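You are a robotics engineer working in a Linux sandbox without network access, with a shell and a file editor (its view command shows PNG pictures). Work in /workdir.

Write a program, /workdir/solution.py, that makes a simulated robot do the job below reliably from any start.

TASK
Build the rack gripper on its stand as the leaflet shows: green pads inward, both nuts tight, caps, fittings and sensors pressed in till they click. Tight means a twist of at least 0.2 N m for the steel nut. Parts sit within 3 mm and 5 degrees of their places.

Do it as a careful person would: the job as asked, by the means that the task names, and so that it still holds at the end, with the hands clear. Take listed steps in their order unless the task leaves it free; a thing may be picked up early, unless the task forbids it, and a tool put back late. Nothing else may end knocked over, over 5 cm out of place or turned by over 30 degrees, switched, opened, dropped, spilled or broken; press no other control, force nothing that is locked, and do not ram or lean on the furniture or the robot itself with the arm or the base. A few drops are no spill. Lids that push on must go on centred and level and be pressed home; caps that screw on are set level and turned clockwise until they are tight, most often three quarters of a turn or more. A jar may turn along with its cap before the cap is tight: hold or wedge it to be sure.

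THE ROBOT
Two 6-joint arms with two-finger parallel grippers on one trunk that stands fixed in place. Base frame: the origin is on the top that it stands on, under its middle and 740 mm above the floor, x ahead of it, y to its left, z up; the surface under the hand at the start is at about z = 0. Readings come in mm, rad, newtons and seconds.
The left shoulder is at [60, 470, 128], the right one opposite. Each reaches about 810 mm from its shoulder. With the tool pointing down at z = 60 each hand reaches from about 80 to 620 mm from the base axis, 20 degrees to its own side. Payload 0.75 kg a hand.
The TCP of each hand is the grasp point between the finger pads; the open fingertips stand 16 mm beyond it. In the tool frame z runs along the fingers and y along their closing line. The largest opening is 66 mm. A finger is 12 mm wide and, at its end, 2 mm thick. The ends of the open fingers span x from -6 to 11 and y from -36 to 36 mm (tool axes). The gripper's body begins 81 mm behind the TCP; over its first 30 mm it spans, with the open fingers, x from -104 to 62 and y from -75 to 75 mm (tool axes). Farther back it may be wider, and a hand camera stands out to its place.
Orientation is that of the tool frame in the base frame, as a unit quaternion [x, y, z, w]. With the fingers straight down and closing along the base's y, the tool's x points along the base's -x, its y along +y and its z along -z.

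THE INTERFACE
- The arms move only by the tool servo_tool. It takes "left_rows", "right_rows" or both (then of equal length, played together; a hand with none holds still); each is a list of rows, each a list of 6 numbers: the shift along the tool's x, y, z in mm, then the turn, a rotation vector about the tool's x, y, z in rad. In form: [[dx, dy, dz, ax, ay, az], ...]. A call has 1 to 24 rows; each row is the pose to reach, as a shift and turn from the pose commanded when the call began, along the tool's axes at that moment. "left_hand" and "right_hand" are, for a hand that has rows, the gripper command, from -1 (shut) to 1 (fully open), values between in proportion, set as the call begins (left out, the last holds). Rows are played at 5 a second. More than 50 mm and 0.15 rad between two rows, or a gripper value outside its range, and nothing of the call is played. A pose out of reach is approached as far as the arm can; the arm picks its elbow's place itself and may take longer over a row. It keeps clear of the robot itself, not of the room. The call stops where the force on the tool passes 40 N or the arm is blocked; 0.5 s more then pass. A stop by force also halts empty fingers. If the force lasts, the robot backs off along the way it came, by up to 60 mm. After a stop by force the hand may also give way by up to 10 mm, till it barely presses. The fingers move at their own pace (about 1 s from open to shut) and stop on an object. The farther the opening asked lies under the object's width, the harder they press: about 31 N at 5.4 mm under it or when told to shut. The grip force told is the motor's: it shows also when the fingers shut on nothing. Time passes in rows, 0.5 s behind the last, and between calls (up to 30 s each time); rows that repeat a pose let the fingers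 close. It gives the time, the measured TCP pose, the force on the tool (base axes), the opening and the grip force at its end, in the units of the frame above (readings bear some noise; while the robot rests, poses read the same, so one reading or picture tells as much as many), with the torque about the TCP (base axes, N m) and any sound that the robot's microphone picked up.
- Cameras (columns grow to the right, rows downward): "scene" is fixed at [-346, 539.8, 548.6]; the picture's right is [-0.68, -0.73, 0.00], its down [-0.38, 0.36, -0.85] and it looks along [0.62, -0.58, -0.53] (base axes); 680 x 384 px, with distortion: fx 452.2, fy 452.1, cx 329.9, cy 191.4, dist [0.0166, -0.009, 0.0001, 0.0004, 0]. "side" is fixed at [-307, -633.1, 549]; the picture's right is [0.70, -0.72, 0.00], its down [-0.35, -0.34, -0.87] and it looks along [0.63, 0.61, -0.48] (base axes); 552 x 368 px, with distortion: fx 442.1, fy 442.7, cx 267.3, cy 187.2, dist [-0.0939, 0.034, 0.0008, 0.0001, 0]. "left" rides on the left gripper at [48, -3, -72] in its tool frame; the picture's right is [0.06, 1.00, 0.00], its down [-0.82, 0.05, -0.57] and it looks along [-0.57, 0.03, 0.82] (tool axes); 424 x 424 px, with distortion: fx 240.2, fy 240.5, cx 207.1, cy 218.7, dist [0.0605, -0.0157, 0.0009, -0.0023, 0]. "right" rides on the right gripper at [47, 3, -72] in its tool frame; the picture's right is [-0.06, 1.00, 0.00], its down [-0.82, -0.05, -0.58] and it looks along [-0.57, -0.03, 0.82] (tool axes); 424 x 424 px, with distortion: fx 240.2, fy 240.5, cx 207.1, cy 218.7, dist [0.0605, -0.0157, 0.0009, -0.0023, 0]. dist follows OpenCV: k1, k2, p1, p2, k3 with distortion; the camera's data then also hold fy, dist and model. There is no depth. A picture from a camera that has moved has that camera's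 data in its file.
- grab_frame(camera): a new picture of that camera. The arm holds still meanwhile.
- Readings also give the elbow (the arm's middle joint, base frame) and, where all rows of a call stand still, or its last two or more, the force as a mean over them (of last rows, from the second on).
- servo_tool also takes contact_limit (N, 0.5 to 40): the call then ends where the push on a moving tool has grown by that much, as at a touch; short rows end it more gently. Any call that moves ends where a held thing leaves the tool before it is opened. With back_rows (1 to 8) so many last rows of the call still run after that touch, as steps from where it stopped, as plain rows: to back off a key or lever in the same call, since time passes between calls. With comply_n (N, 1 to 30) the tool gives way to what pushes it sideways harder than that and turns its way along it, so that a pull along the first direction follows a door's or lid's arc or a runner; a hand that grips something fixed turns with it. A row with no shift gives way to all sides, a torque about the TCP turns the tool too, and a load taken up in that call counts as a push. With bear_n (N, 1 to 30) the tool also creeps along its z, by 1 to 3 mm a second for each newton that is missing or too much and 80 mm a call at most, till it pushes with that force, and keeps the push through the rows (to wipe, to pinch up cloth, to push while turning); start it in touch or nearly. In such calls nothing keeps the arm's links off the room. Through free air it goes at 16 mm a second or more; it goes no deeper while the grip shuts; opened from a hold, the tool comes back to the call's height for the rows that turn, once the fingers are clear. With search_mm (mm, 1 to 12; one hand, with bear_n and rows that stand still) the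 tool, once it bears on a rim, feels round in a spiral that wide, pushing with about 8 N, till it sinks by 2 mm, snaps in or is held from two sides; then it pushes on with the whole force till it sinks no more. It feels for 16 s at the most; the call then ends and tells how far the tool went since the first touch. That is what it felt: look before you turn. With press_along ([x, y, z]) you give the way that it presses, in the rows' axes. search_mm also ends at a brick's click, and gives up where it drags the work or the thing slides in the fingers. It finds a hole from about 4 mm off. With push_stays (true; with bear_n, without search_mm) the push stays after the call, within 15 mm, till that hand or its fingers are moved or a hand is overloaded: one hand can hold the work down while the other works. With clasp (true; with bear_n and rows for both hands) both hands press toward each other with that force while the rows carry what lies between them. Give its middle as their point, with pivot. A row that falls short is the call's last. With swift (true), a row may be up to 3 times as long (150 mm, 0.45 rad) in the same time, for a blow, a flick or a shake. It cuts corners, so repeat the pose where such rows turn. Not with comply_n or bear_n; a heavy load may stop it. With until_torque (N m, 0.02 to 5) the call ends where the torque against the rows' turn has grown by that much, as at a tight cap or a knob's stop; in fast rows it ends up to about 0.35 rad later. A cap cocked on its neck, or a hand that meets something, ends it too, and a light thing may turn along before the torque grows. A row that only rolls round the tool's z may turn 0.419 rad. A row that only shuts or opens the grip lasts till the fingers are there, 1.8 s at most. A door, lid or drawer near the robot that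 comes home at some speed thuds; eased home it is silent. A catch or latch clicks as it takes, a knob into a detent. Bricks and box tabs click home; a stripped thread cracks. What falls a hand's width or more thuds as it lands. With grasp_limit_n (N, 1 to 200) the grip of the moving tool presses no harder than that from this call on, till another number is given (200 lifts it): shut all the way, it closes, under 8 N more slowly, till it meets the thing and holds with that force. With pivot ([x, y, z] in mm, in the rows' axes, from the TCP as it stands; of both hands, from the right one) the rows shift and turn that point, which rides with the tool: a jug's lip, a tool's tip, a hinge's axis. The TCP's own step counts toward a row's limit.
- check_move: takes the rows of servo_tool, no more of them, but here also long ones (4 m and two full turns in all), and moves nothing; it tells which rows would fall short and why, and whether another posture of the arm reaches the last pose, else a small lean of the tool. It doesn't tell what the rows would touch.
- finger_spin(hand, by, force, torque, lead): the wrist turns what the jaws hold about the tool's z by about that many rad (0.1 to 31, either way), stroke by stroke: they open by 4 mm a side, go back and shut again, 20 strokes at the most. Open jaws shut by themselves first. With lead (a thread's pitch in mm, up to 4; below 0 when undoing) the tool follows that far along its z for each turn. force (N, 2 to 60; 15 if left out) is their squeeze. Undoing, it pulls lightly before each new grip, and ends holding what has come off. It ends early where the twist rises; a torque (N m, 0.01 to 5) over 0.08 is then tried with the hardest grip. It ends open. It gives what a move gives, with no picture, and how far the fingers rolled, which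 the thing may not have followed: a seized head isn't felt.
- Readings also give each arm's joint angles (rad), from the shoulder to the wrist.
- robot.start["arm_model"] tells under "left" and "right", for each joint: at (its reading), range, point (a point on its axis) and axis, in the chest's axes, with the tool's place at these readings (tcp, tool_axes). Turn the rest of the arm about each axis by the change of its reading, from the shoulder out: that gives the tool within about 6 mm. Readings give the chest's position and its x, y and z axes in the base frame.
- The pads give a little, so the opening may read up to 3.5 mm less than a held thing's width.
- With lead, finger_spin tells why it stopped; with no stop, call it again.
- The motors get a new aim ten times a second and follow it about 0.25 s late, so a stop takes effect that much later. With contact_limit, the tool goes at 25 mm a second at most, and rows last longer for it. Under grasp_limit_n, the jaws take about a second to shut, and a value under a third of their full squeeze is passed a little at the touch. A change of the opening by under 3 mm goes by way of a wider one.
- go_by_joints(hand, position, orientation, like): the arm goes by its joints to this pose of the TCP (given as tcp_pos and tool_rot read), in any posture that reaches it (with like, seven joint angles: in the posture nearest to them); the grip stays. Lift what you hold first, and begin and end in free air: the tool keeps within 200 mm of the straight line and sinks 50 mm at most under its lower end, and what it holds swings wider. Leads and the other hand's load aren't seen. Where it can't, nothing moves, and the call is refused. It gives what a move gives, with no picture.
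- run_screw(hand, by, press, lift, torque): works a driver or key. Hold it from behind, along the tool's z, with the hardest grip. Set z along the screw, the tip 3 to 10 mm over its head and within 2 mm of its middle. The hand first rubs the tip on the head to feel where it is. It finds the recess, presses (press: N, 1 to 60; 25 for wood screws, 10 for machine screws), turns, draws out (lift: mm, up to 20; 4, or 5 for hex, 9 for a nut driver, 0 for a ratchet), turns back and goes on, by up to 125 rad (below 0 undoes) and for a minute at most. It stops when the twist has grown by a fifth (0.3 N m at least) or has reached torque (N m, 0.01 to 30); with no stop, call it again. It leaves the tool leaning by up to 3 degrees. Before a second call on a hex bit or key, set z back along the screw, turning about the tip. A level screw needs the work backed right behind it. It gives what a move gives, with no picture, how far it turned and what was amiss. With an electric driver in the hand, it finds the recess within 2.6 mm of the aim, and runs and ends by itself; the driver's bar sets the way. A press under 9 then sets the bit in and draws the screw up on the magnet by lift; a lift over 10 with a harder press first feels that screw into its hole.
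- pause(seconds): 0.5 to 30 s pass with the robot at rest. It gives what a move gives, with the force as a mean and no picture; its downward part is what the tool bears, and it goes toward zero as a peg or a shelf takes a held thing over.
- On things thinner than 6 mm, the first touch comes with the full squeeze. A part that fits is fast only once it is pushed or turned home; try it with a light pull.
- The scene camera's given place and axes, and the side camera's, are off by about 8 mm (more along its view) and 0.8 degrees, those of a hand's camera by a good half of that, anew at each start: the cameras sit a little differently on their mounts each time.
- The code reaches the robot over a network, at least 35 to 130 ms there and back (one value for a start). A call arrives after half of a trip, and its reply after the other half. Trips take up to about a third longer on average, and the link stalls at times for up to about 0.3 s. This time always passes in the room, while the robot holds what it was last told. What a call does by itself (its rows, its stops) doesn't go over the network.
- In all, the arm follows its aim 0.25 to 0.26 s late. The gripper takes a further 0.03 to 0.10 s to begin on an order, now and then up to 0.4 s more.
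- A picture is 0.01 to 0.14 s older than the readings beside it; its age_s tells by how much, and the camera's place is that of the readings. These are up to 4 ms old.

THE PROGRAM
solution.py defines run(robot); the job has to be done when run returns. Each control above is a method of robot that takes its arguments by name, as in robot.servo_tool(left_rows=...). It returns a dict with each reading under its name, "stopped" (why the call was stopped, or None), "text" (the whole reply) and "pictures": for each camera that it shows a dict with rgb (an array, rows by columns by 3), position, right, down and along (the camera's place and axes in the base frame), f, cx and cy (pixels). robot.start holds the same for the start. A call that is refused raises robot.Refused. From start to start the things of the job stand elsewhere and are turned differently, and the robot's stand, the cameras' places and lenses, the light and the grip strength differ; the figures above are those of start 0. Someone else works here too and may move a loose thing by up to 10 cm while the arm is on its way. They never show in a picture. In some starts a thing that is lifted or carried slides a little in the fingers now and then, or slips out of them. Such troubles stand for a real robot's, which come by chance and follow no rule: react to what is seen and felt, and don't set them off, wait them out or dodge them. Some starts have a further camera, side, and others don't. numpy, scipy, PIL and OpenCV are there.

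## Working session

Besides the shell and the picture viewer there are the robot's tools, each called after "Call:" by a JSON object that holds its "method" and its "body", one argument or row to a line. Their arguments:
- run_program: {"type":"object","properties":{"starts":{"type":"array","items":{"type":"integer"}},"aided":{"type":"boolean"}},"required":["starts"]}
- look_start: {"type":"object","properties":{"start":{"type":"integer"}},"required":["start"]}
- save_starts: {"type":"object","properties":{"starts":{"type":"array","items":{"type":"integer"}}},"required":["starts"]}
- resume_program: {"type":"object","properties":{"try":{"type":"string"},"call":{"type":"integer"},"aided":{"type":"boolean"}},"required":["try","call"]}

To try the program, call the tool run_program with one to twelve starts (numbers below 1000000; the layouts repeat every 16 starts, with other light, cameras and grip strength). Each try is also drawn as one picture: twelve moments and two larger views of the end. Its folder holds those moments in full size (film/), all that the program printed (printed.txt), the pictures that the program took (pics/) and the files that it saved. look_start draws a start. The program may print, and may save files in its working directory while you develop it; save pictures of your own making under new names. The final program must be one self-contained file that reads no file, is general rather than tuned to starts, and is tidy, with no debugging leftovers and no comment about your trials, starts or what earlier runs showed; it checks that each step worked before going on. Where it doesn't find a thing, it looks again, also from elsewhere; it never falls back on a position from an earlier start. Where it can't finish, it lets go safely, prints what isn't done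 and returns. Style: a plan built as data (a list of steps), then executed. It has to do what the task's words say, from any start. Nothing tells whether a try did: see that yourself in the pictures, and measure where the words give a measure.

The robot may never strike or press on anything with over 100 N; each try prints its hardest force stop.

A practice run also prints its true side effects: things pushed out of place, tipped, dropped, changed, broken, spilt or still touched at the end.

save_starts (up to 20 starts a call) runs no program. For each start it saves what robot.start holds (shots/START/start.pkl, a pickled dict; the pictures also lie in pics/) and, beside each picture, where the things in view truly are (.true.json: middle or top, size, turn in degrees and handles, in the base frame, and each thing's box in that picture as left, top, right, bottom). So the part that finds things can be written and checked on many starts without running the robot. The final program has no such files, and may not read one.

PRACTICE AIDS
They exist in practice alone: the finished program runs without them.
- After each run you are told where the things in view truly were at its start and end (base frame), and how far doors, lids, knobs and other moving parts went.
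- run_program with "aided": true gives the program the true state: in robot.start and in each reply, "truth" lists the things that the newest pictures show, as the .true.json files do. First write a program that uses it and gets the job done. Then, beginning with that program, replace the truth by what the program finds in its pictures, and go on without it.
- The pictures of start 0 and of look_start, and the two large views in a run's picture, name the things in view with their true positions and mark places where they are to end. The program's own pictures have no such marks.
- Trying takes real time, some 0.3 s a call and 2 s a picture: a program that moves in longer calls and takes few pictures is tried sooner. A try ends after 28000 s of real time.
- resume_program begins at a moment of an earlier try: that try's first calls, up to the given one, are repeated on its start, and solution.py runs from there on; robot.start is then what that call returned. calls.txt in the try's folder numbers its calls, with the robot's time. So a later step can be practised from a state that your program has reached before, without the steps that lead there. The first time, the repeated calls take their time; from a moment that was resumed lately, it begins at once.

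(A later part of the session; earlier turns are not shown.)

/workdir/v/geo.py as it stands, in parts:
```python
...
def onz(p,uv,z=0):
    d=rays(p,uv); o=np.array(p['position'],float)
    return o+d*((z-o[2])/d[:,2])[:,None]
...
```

View /workdir/v/a.png

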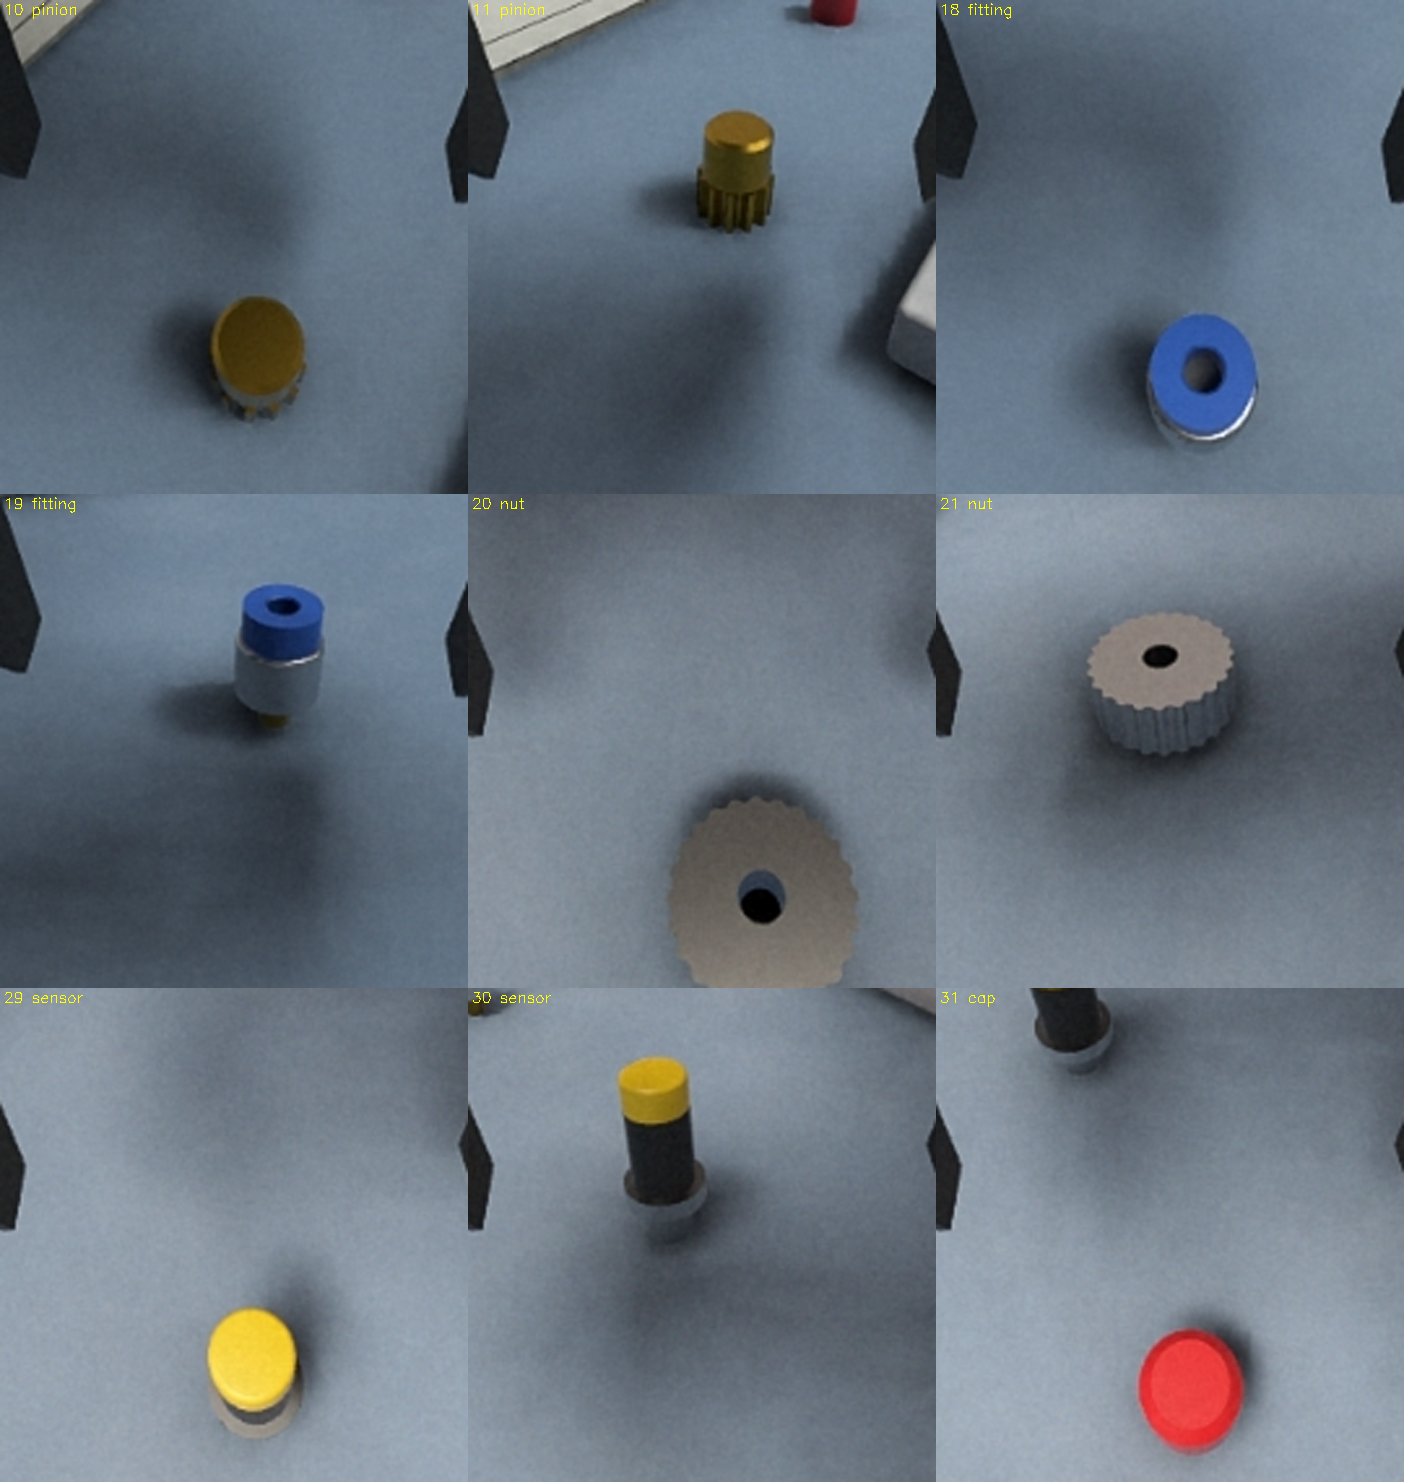

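View /workdir/v/b.png

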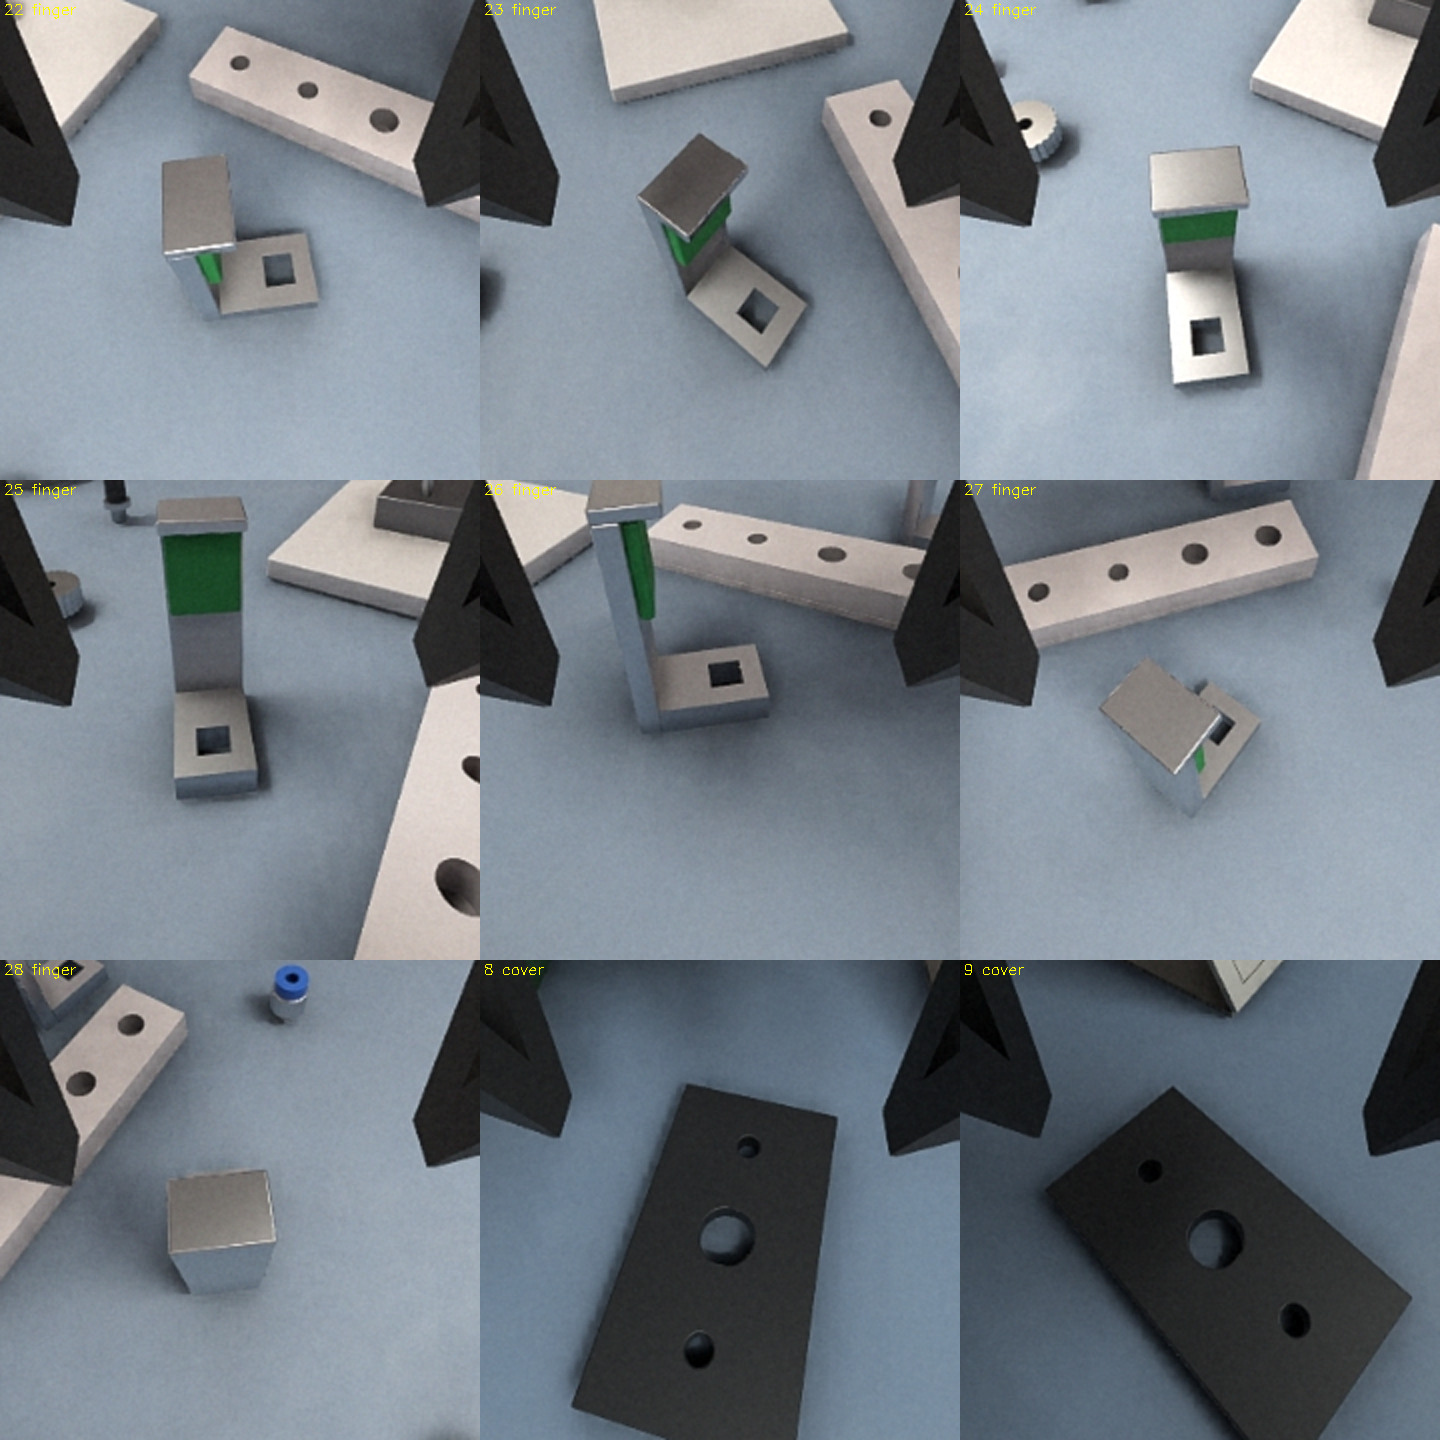

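View /workdir/v/c.png

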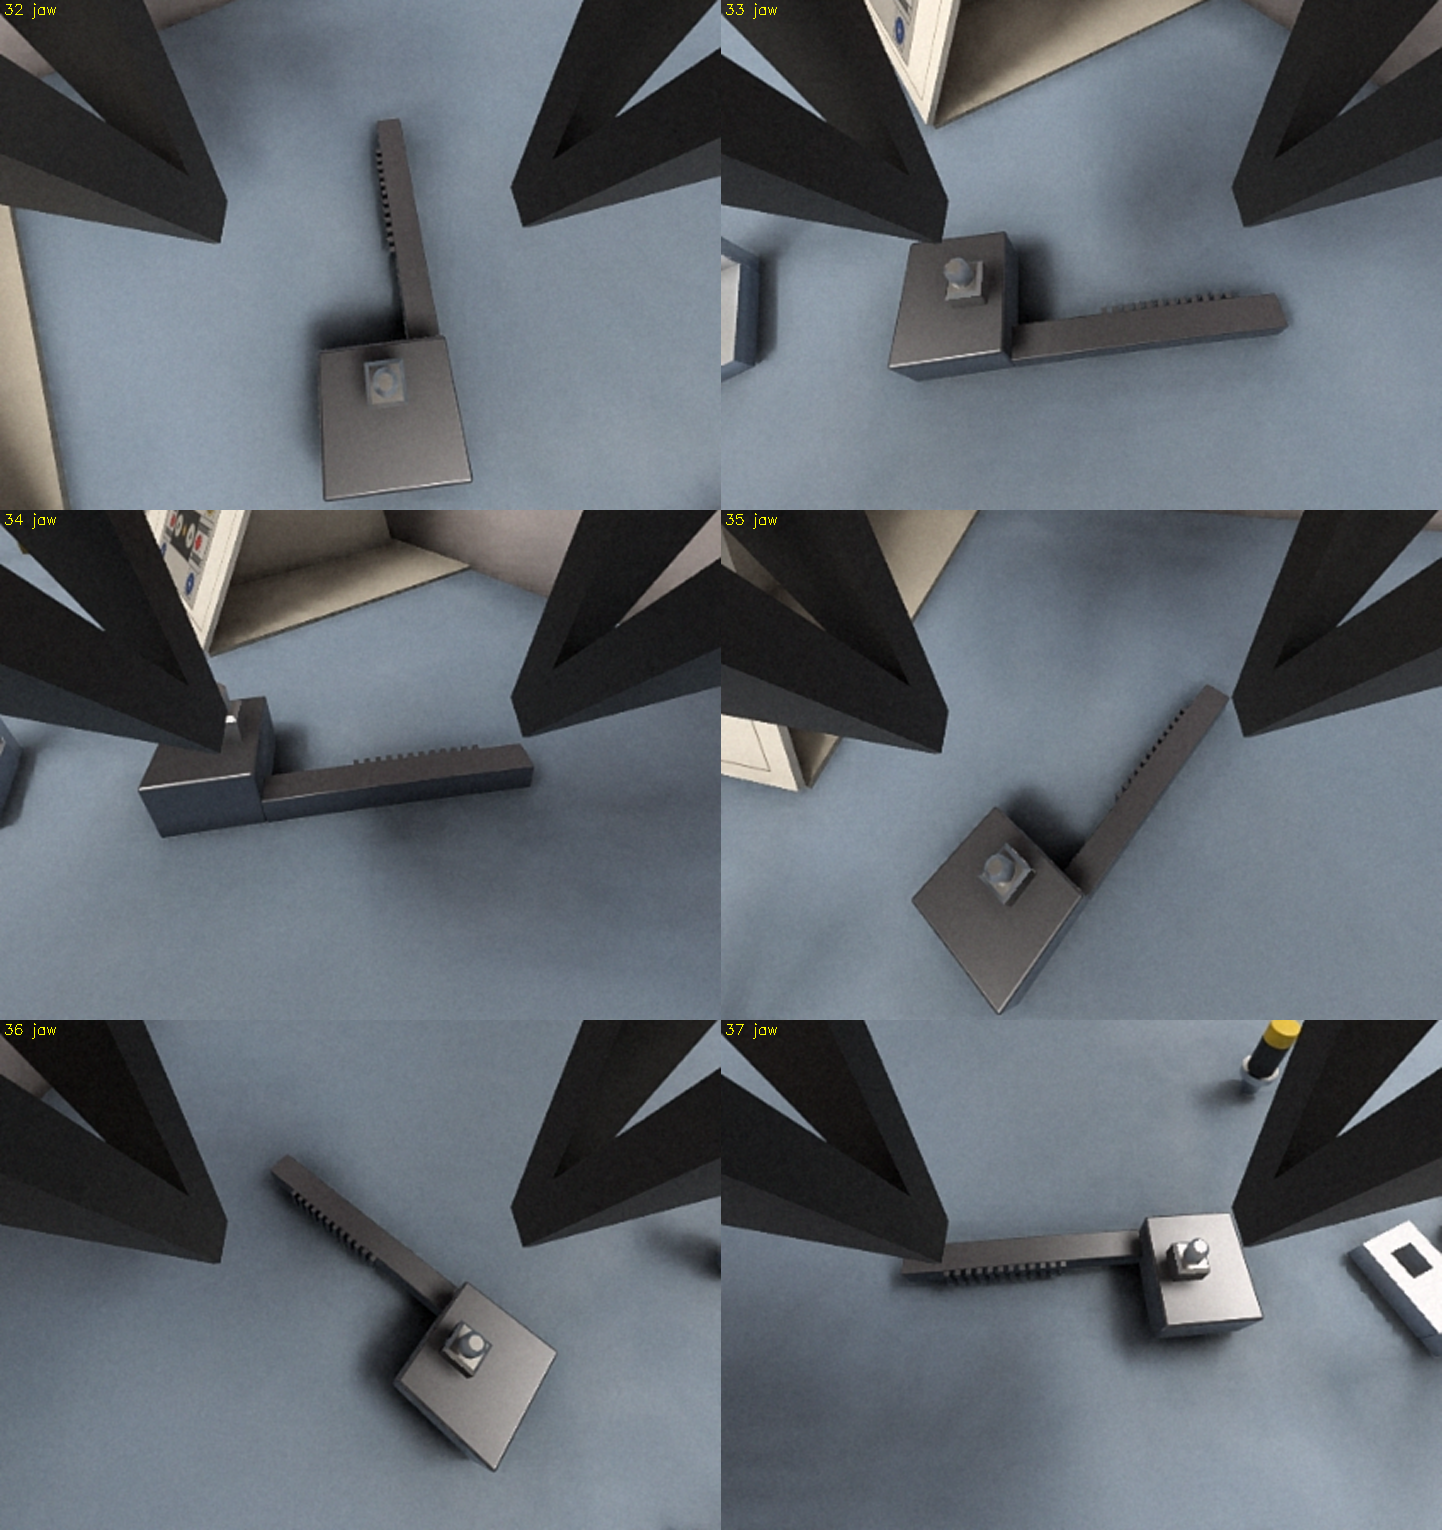

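```bash
cd /workdir; cat > dev/core.py <<'E'
import numpy as np
import cv2
from scipy.spatial.transform import Rotation


# ---------------------------------------------------------------- geometry

def turn(vector):
    return cv2.Rodrigues(np.asarray(vector, float))[0]


def turn_vector(rotation):
    return Rotation.from_matrix(rotation).as_rotvec()


def about(axis, degrees):
    return turn(np.eye(3)["xyz".index(axis)] * np.radians(degrees))


def pose(position=(0, 0, 0), rotation=None):
    result = np.eye(4)
    result[:3, 3] = position
    if rotation is not None:
        result[:3, :3] = rotation
    return result


def upright(x, y, z=0.0, yaw=0.0):
    return pose((x, y, z), about("z", yaw))


def inverse(frame):
    return pose(-frame[:3, :3].T @ frame[:3, 3], frame[:3, :3].T)


def carry(frame, points):
    return np.asarray(points, float) @ frame[:3, :3].T + frame[:3, 3]


def nudge(frame, step):
    """The frame shifted by step[:3] and turned by step[3:], both along its own axes."""
    return frame @ pose(step[:3], turn(step[3:]))


def difference(frame, other):
    """The step that nudges frame onto other."""
    relative = inverse(frame) @ other
    return np.r_[relative[:3, 3], turn_vector(relative[:3, :3])]


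def yaw_of(frame):
    return np.degrees(np.arctan2(frame[1, 0] - frame[0, 1], frame[0, 0] + frame[1, 1]))


def tilt_of(frame):
    return np.degrees(np.arccos(np.clip(frame[2, 2], -1, 1)))


def wrap(degrees, period=360.0):
    return (degrees + period / 2) % period - period / 2


def norm(vector):
    return float(np.linalg.norm(vector))
E
cat > dev/shape.py <<'E'


# ---------------------------------------------------------------- shapes

def box(x0, x1, y0, y1, z0, z1):
    return ("box", x0, x1, y0, y1, z0, z1)


def slab(length, width, z0, z1, x=0.0, y=0.0):
    return box(x - length / 2, x + length / 2, y - width / 2, y + width / 2, z0, z1)


def rod(diameter, z0, z1, x=0.0, y=0.0):
    return ("rod", x, y, diameter / 2, z0, z1)


class Shape:
    """A body made of boxes and upright rods, with the edges that it shows to a camera."""

    def __init__(self, solids, marks=(), step=2.5, like=None):
        self.boxes = np.array([s[1:] for s in solids if s[0] == "box"], float).reshape(-1, 6)
        self.rods = np.array([s[1:] for s in solids if s[0] == "rod"], float).reshape(-1, 5)
        self.counts = []
        self.like, self.step = like, step
        points, tangents, across = [], [], []
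        for outline, is_mark in [(s, False) for s in solids] + [(m, True) for m in marks]:
            for p, t, a in self._edges(outline, is_mark):
                points.append(p)
                tangents.append(t)
                across.append(a * (not is_mark))
        points, tangents, across = map(np.concatenate, (points, tangents, across))
        other = np.cross(tangents, across)
        filled = sum(self.holds(points + 0.1 * (i * across + j * other)).astype(int) for i in (-1, 1) for j in (-1, 1))
        self.keep = (filled % 2 == 1) | ~across.any(1) if like is None else like.keep
        self.points, self.tangents = points[self.keep], tangents[self.keep]
        flanks = [np.c_[np.tile(r[:3], (len(t), 1)), r[3] + t * (r[4] - r[3])]
                  for r in self.rods for t in [self._spread(r[4] - r[3], 0.6)]]
        self.flanks = np.concatenate(flanks) if flanks else np.zeros((0, 4))
        self.low, self.high = points.min(0), points.max(0)

    def _spread(self, length, share=1.0):
        count = max(1, round(length / (self.step * share))) if self.like is None else self.like.counts[len(self.counts)]
        self.counts.append(count)
        return (np.arange(count) + 0.5) / count

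    def _edges(self, outline, top_only):
        if outline[0] == "rod":
            _, x, y, radius, z0, z1 = outline
            for z in (z1,) if top_only else (z0, z1):
                angle = 2 * np.pi * self._spread(max(2 * np.pi * radius, 12 * self.step * 0.6), 0.6)
                out = np.c_[np.cos(angle), np.sin(angle), 0 * angle]
                yield [x, y, z] + radius * out, np.cross([0, 0, 1.0], out), out
            return
        limits = np.reshape(outline[1:], (3, 2)).astype(float)
        for axis in (0, 1) if top_only else (0, 1, 2):
            first, second = [k for k in range(3) if k != axis]
            for i in (0, 1):
                for j in (1,) if top_only else (0, 1):
                    t = self._spread(limits[axis, 1] - limits[axis, 0])
                    p = np.zeros((len(t), 3))
                    p[:, axis] = limits[axis, 0] + t * (limits[axis, 1] - limits[axis, 0])
                    p[:, first], p[:, second] = limits[first, i], limits[second, j]
                    yield p, np.tile(np.eye(3)[axis], (len(t), 1)), np.tile(np.eye(3)[first], (len(t), 1))

    def gap(self, points):
        """Distance of points from the body, zero inside it."""
        p = points[:, None]
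        outside = np.maximum(np.maximum(self.boxes[:, 0::2] - p, p - self.boxes[:, 1::2]), 0)
        radial = np.linalg.norm(p[..., :2] - self.rods[:, :2], axis=2) - self.rods[:, 2]
        axial = np.maximum(self.rods[:, 3] - p[..., 2], p[..., 2] - self.rods[:, 4])
        return np.c_[np.linalg.norm(outside, axis=2), np.hypot(np.maximum(radial, 0), np.maximum(axial, 0))].min(1)

    def holds(self, points):
        return self.gap(points) == 0

    def hides(self, points, eye, grow=-0.2):
        """Which points lie behind the body, grown by some mm, as seen from the eye."""
        start, way = points[:, None], (eye - points)[:, None] + 1e-9
        a, b = (self.boxes[:, 0::2] - grow - start) / way, (self.boxes[:, 1::2] + grow - start) / way
        hidden = (np.maximum(np.minimum(a, b).max(2), 0) < np.minimum(np.maximum(a, b).min(2), 1)).any(1)
        offset = start[..., :2] - self.rods[:, :2]
        square = (way[..., :2] ** 2).sum(2)
        middle = -(offset * way[..., :2]).sum(2) / square
        half = np.sqrt(np.maximum(middle ** 2 - ((offset ** 2).sum(2) - (self.rods[:, 2] + grow) ** 2) / square, 0))
        a, b = (self.rods[:, 3] - grow - start[..., 2]) / way[..., 2], (self.rods[:, 4] + grow - start[..., 2]) / way[..., 2]
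        enter = np.maximum(np.maximum(middle - half, np.minimum(a, b)), 0)
        leave = np.minimum(np.minimum(middle + half, np.maximum(a, b)), 1)
        return hidden | (enter < leave).any(1)

    def outline(self, eye):
        """All edge points and their tangents, the flanks of the rods as seen from the eye included."""
        toward = eye[:2] - self.flanks[:, :2]
        angle = np.arctan2(toward[:, 1], toward[:, 0])
        side = np.arccos(np.minimum(self.flanks[:, 2] / (np.linalg.norm(toward, axis=1) + 1e-9), 1))
        flanks = [np.c_[self.flanks[:, :2] + self.flanks[:, 2:3] * np.c_[np.cos(a), np.sin(a)], self.flanks[:, 3]]
                  for a in (angle - side, angle + side)]
        return (np.concatenate([self.points] + flanks),
                np.concatenate([self.tangents, np.tile([0, 0, 1.0], (2 * len(self.flanks), 1))]))
E
cat > dev/ident.py <<'E'
exec(open('/workdir/dev/core.py').read()); exec(open('/workdir/dev/shape.py').read())
import pickle
from scipy.optimize import least_squares
def campose(p):
    R=np.array([p['right'],p['down'],p['along']],float).T; u,s,vt=np.linalg.svd(R); return pose(p['position'],u@vt)
class Img:
    def __init__(s,p):
        s.K=np.array([[p['f'],0,p['cx']],[0,p['fy'],p['cy']],[0,0,1.]]); h,w=p['rgb'].shape[:2]
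        mx,my=cv2.initUndistortRectifyMap(s.K,np.array(p['dist']),None,s.K,(w,h),cv2.CV_32FC1)
        s.im=cv2.remap(p['rgb'].astype(np.float32),mx,my,cv2.INTER_CUBIC,borderMode=cv2.BORDER_REPLICATE)
        s.ok=((mx>1)&(my>1)&(mx<w-2)&(my<h-2)); s.T=campose(p); s.sm=cv2.GaussianBlur(s.im,(0,0),0.6)
    def px(s,X): return X[:,:2]/X[:,2:]*[s.K[0,0],s.K[1,1]]+s.K[:2,2]
    def mask(s,side):
        m=np.zeros(s.ok.shape,np.uint8)
        a={'left':[[(128,165),(132,200),(30,424),(0,424),(0,200)],[(283,172),(279,206),(360,424),(424,424),(424,216)]],
           'right':[[(120,160),(125,192),(25,424),(0,424),(0,198)],[(290,152),(286,194),(375,424),(424,424),(424,200)]]}[side]
        for q in a: cv2.fillPoly(m,[np.array(q)],1)
        s.ok&=m==0
    def vis(s,shape,T):
        eye=inverse(T)[:3,3]; P,Tn=shape.outline(eye); X=carry(T,P); uv=s.px(X); t=s.px(X+0.1*Tn@T[:3,:3].T)-uv
        L=np.linalg.norm(t,axis=1); n=np.c_[-t[:,1],t[:,0]]/L[:,None]
        i=np.clip(np.round(uv).astype(int),0,[s.ok.shape[1]-1,s.ok.shape[0]-1])
        v=~shape.hides(P,eye)&s.ok[i[:,1],i[:,0]]&(X[:,2]>10)&(L*X[:,2]/s.K[0,0]>0.025)
        return np.nonzero(v)[0],uv[v],n[v]
    def prof(s,uv,n,r):
        d=np.arange(-r-1,r+1.01,0.5); t=np.c_[n[:,1],-n[:,0]]
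        pr=0
        for k in(-1,0,1):
            q=(uv[:,None]+k*t[:,None]+d[None,:,None]*n[:,None]).astype(np.float32)
            pr=pr+cv2.remap(s.sm,q[...,0],q[...,1],cv2.INTER_LINEAR,borderMode=cv2.BORDER_REPLICATE)/3
        return d[1:-1],np.linalg.norm(pr[:,2:]-pr[:,:-2],axis=2)
    def find(s,uv,n,r):
        d,g=s.prof(uv,n,r); m=g[:,1:-1]; pk=(m>=g[:,:-2])&(m>g[:,2:])&(m>3)
        sc=pk*m/(m+10)*np.exp(-0.5*(d[1:-1]/(0.6*r))**2); j=sc.argmax(1); i=np.arange(len(j))
        a,b,c=g[i,j],g[i,j+1],g[i,j+2]; off=d[j+1]+0.5*0.5*(a-c)/(a-2*b+c-1e-9)
        w=pk[i,j]*b/(b+10); return np.where(w>0,off,0),w
    def coarse(s,shape,T,R=30,yaws=(0,),scales=(1,)):
        g=cv2.GaussianBlur(s.im,(0,0),1.0); gx=cv2.Sobel(g,cv2.CV_32F,1,0)/8; gy=cv2.Sobel(g,cv2.CV_32F,0,1)/8
        M=[]; mag=np.sqrt((gx**2+gy**2).sum(2))+1e-3
        for k in range(12):
            a=np.pi*k/12; r=np.linalg.norm(gx*np.cos(a)+gy*np.sin(a),axis=2); M.append(cv2.GaussianBlur(r/(r+5)*(r/mag)**6*s.ok,(0,0),1.0))
        M=np.pad(np.array(M),((0,0),(R,R),(R,R))); best=(-1,)
        for y in yaws:
          for sc in scales:
            T1=T@upright(0,0,0,y); T1[:3,3]*=sc; _,uv,n=s.vis(shape,T1); k=np.round(np.arctan2(n[:,1],n[:,0])*12/np.pi).astype(int)%12; uv=np.round(uv).astype(int)
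            S=sum(M[kk,v:v+2*R+1,u:u+2*R+1] for kk,(u,v) in zip(k,uv))/len(k)
            j=np.unravel_index(S.argmax(),S.shape)
            if S.max()>best[0]: best=(S.max(),T1,np.array([j[1]-R,j[0]-R]))
        _,T1,d=best; c=carry(T1,(shape.low+shape.high)/2); c2=c+np.r_[d/s.K[0,0]*c[2],0]
        rv=np.cross(c/norm(c),c2/norm(c2)); return pose((0,0,0),turn(rv))@T1,best[0]
    def draw(s,items,sc=3):
        a=cv2.resize(np.clip(s.im,0,255).astype(np.uint8)[:,:,::-1],None,fx=sc,fy=sc,interpolation=cv2.INTER_CUBIC)
        for shape,T in items:
            _,uv,n=s.vis(shape,T)
            for u in uv: cv2.circle(a,tuple(np.round((u+0.5)*sc-0.5).astype(int)),1,(0,255,0) if True else 0,-1)
        return a
def identify(build,dims,free,imgs,Ts,ranges=(6,4,3,2,1.5,1.5,1.5),prior=None,step=1.5,rotprior=0.05):
    dims=dict(dims); Ts=[T.copy() for T in Ts]; T0=[T.copy() for T in Ts]; d0=dict(dims)
    for r in ranges:
        base=Shape(*build(dims),step=step); obs=[]
        for im,T in zip(imgs,Ts):
            i,uv,n=im.vis(base,T); off,w=im.find(uv,n,r); obs.append((i,uv+off[:,None]*n,n,w))
        def res(x):
            d=dict(dims); d.update({k:dims[k]+x[j] for j,k in enumerate(free)}); sh=Shape(*build(d),step=step,like=base); out=[]
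            for j,(im,T,(i,q,n,w)) in enumerate(zip(imgs,Ts,obs)):
                T1=nudge(T,x[len(free)+6*j:][:6]); P,_=sh.outline(inverse(T1)[:3,3]); out.append(((im.px(carry(T1,P[i]))-q)*n).sum(1)*np.sqrt(w))
                out.append(difference(T0[j],T1)[3:]/rotprior*0.3)
            out.append([0.1*(d[k]-d0[k]) for k in free])
            return np.concatenate(out)
        sol=least_squares(res,np.zeros(len(free)+6*len(Ts)),loss='cauchy',f_scale=0.15*r+0.1,max_nfev=6,x_scale='jac')
        for j,k in enumerate(free): dims[k]+=sol.x[j]
        Ts=[nudge(T,sol.x[len(free)+6*j:][:6]) for j,T in enumerate(Ts)]
    print('med res',np.median(np.abs(sol.fun[sol.fun!=0])).round(3),{k:round(float(dims[k]),2) for k in free})
    return dims,Ts
def sheet(imgs,shape,Ts,out,sc=3,cols=2,pad=12):
    ims=[]
    for im,T in zip(imgs,Ts):
        a=im.draw([(shape,T)],sc); _,uv,_=im.vis(shape,T); lo=np.maximum(uv.min(0)-pad,0).astype(int)*sc; hi=(uv.max(0)+pad).astype(int)*sc
        ims.append(a[lo[1]:hi[1],lo[0]:hi[0]][::-1,::-1])
    H=max(a.shape[0] for a in ims);W=max(a.shape[1] for a in ims); rows=(len(ims)+cols-1)//cols
    M=np.zeros((H*rows,W*cols,3),np.uint8)
    for i,a in enumerate(ims): M[i//cols*H:i//cols*H+a.shape[0],i%cols*W:i%cols*W+a.shape[1]]=a
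    cv2.imwrite(out,M)
def load(log,idx):
    out=[]
    for i in idx:
        im=Img(log[i]['pic']); im.mask(log[i]['side']); out.append(im)
    return out
E
cat > dev/i1.py <<'E'
exec(open('/workdir/dev/ident.py').read())
log=pickle.load(open('/workdir/runs/005_start0/log.pkl','rb'))
def plate(d): return [slab(84,d['w'],0,d['h'])],[rod(d['hd'],0,d['h'],x) for x in(-d['s'],d['s'])]
dims=dict(w=50,h=10,hd=7,s=28); imgs=load(log,[6,7]); sh=Shape(*plate(dims))
Ts=[im.coarse(sh,inverse(im.T)@upright(326,291,0,90),yaws=(-3,0,3),scales=(.92,.96,1,1.04,1.08))[0] for im in imgs]
dims,Ts=identify(plate,dims,list(dims),imgs,Ts)
for im,T in zip(imgs,Ts): W=im.T@T; print(W[:3,3].round(1),yaw_of(W).round(1),W[:3,2].round(3))
def cover(d): return [slab(92,d['w'],0,8)],[rod(d['hd'],0,8,x) for x in(-d['s'],d['s'])]+[rod(d['c'],0,8)]
dims=dict(w=52,hd=7,s=28,c=16); imgs=load(log,[8,9]); sh=Shape(*cover(dims))
Ts=[im.coarse(sh,inverse(im.T)@upright(449,315,0,-9),yaws=(-3,0,3),scales=(.92,.96,1,1.04,1.08))[0] for im in imgs]
dims,Ts=identify(cover,dims,list(dims),imgs,Ts)
for im,T in zip(imgs,Ts): W=im.T@T; print(W[:3,3].round(1),yaw_of(W).round(1),W[:3,2].round(3))
def housing(d):
    s=[slab(180,2*d['W'],0,d['f'])]
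    for k in(-1,1):
        s+=[slab(180,d['W']-d['wi'],0,d['H'],0,k*(d['W']+d['wi'])/2),slab(90-d['li'],2*d['W'],0,d['H'],k*(90+d['li'])/2)]
        s+=[slab(d['b1']-d['b0'],d['bw'],0,d['bh'],k*(d['b0']+d['b1'])/2)]
        for j in(-1,1): s+=[slab(d['ew'],d['eo']-20,0,d['eh'],k*d['ex'],j*(d['eo']+20)/2)]
    s+=[rod(d['pd'],0,d['ph'])]
    m=[rod(d['hd'],0,d['bh'],k*d['s']) for k in(-1,1)]
    for k in(-1,1):
        m+=[rod(d[n],0,d['eh'],k*d['px'],d['py']) for n in('y0','y1','y2')]+[rod(d[n],0,d['eh'],k*d['px'],-d['py']) for n in('u0','u1','u2')]
    return s,m
dims=dict(W=26,wi=19,li=84,f=6,H=18,b0=11,b1=40,bw=12,bh=17,ew=30,eo=55,eh=12,ex=70,pd=4,ph=15,hd=7,s=28,px=70,py=41,y0=11,y1=19,y2=24,u0=8,u1=19,u2=22)
imgs=load(log,[12,13,14,15,16,17]); sh=Shape(*housing(dims))
Ts=[im.coarse(sh,inverse(im.T)@upright(148,258,0,-8),yaws=(-3,0,3),scales=(.92,.96,1,1.04,1.08))[0] for im in imgs]
dims,Ts=identify(housing,dims,list(dims),imgs,Ts,step=2.5)
for im,T in zip(imgs,Ts): W=im.T@T; print(W[:3,3].round(1),yaw_of(W).round(1),W[:3,2].round(3))
sheet(imgs,Shape(*housing(dims)),Ts,'/workdir/v/a.png',2)
E
time python3 dev/i1.py
```

```text
med res 0.131 {'w': 49.99, 'h': 0.06, 'hd': 7.21, 's': 28.04}
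[330.  287.9   8.1] 87.2 [-0.008  0.003  1.   ]
[327.8 284.4   8.3] 86.9 [0.007 0.008 1.   ]
med res 0.136 {'w': 51.71, 'hd': 7.35, 's': 28.05, 'c': 15.69}
[452.4 312.6  -1.1] -11.5 [-0.001 -0.001  1.   ]
[451.1 310.   -2.1] -11.2 [-0.013  0.011  1.   ]
med res 0.146 {'W': 26.06, 'wi': 19.13, 'li': 83.1, 'f': 5.99, 'H': 19.05, 'b0': 11.51, 'b1': 40.05, 'bw': 11.83, 'bh': 19.01, 'ew': 27.68, 'eo': 55.15, 'eh': 12.98, 'ex': 70.2, 'pd': 5.22, 'ph': 15.78, 'hd': 7.46, 's': 28.16, 'px': 70.32, 'py': 42.16, 'y0': 10.9, 'y1': 18.24, 'y2': 22.93, 'u0': 8.1, 'u1': 18.43, 'u2': 22.81}
[146.2 248.1  -5.4] -11.2 [0.028 0.112 0.993]
[147.  251.4  -2.7] -11.0 [0.012 0.004 1.   ]
[150.  252.8  -1.5] -11.2 [-0.006  0.016  1.   ]
[150.1 254.1  -1.8] -11.2 [-0.009  0.015  1.   ]
[148.8 251.4  -2.3] -11.1 [0.002 0.03  1.   ]
[147.2 249.6  -1.9] -10.9 [-0.011  0.03   0.999]
real	0m43.949s
user	0m48.738s
sys	0m0.612s
```

View /workdir/v/a.png

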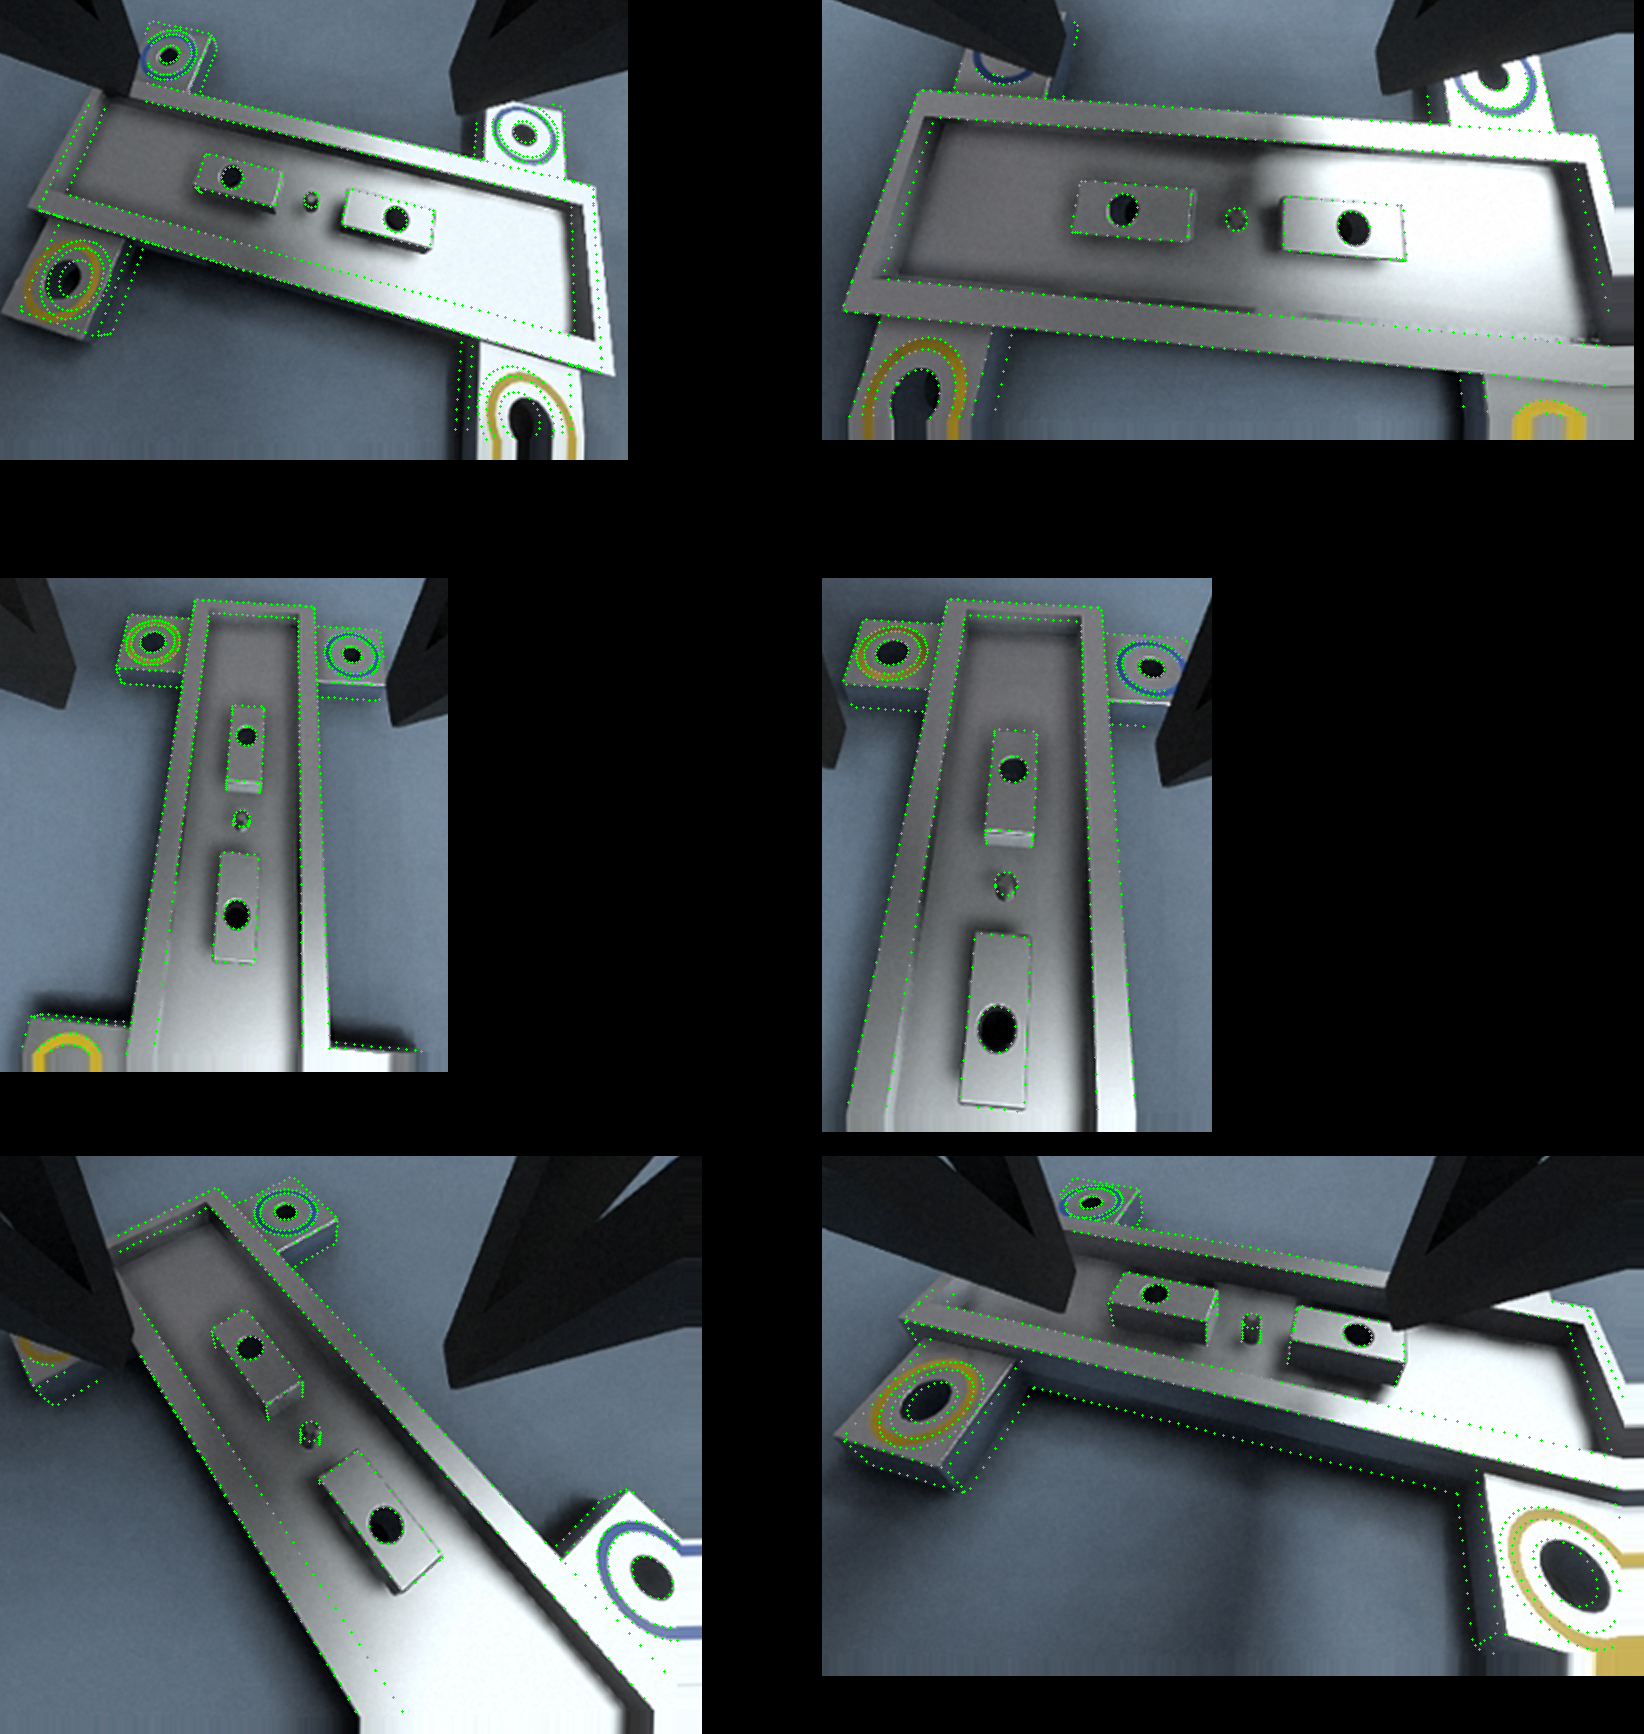

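```bash
cd /workdir; cat > dev/i2.py <<'E'
exec(open('/workdir/dev/ident.py').read())
log=pickle.load(open('/workdir/runs/005_start0/log.pkl','rb'))
# hand-picked corners of the stand, triangulated, as a first guess
import sys; sys.path.insert(0,'/workdir/v'); import geo
def px(i,x,y):
    k=i-1; x-= (k%2)*721; y-=(k//2)*510
    return log[i]['pic'],(423-x/1.7,299-y/1.7)
for name,o in dict(base_fl=[px(1,125,443),px(2,852+0,335)],).items(): pass
print('base far-right',geo.tri([px(1,584,212),px(2,1200,93),px(3,329,584)]))
print('base near-right',geo.tri([px(2,1413,255),px(5,230,1158)]), geo.tri([px(2,1413,255),px(5,392,1078)]))
print('base far-left',geo.tri([px(1,218,180),px(2,852,335)]))
print('block far-left',geo.tri([px(1,309,238),px(2,1029,296),px(3,369,843),px(4,1095,740)]))
print('block near-left',geo.tri([px(1,290,345),px(2,1107,412),px(3,502,857),px(4,1247,753)]))
print('block near-right',geo.tri([px(1,486,366),px(2,1262,258),px(3,487,661),px(4,1211,617)]))
print('stud top',geo.tri([px(1,316,254),px(2,1089,287),px(3,456,769),px(4,1193,589)]),geo.tri([px(1,477,270),px(3,453,609),px(4,1177,519)]))
E
python3 dev/i2.py
```

```text
base far-right [368.86621015 -65.91752319  14.92053469]
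base near-right [416.65034151 494.65814425 688.3059824 ] [253.61892925 -53.59520014  21.44242503]
base far-left [372.83060809 126.90202822  23.68579235]
block far-left [337.7665094   73.08267399  34.40471729]
block near-left [294.50333147  74.72300591  34.23899243]
block near-right [290.85738963  -1.04456364  35.53792781]
stud top [315.39988801  63.00106854  79.50536596] [312.47987255   9.24154377  80.39664853]
```

```bash
cd /workdir; cat > dev/i2.py <<'E'
exec(open('/workdir/dev/ident.py').read())
log=pickle.load(open('/workdir/runs/005_start0/log.pkl','rb'))
def stand(d): return [slab(d['L'],d['W'],0,d['h']),slab(d['l'],d['w'],d['h'],d['b'])]+[rod(d['sd'],d['b'],d['t'],k*28) for k in(-1,1)],[]
dims=dict(L=200,W=130,h=10,l=78,w=45,b=34,t=80,sd=6)
imgs=load(log,[1,2,3,4,5]); sh=Shape(*stand(dims))
Ts=[im.coarse(sh,inverse(im.T)@upright(316,37,0,88),yaws=(-4,-2,0,2,4),scales=(.96,1,1.04))[0] for im in imgs]
dims,Ts=identify(stand,dims,list(dims),imgs,Ts,step=3,ranges=(12,9,6,4,3,2,1.5,1.5),rotprior=0.01)
for im,T in zip(imgs,Ts): W=im.T@T; print(W[:3,3].round(1),yaw_of(W).round(1),W[:3,2].round(3))
sheet(imgs,Shape(*stand(dims)),Ts,'/workdir/v/a.png',2,3)
E
time python3 dev/i2.py
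```

```text
med res 0.163 {'L': 198.35, 'W': 119.02, 'h': 9.62, 'l': 78.7, 'w': 45.12, 'b': 29.55, 't': 74.42, 'sd': 5.81}
[317.   34.9   2.9] 87.3 [-0.004  0.015  1.   ]
[315.2  34.3   2.9] 87.3 [-0.001  0.014  1.   ]
[313.6  35.    3.9] 87.0 [0.001 0.004 1.   ]
[313.4  34.    3.8] 87.3 [-0.013  0.007  1.   ]
[311.6  36.    3.1] 87.2 [-0.003 -0.001  1.   ]
real	0m10.083s
user	0m13.573s
sys	0m0.309s
```

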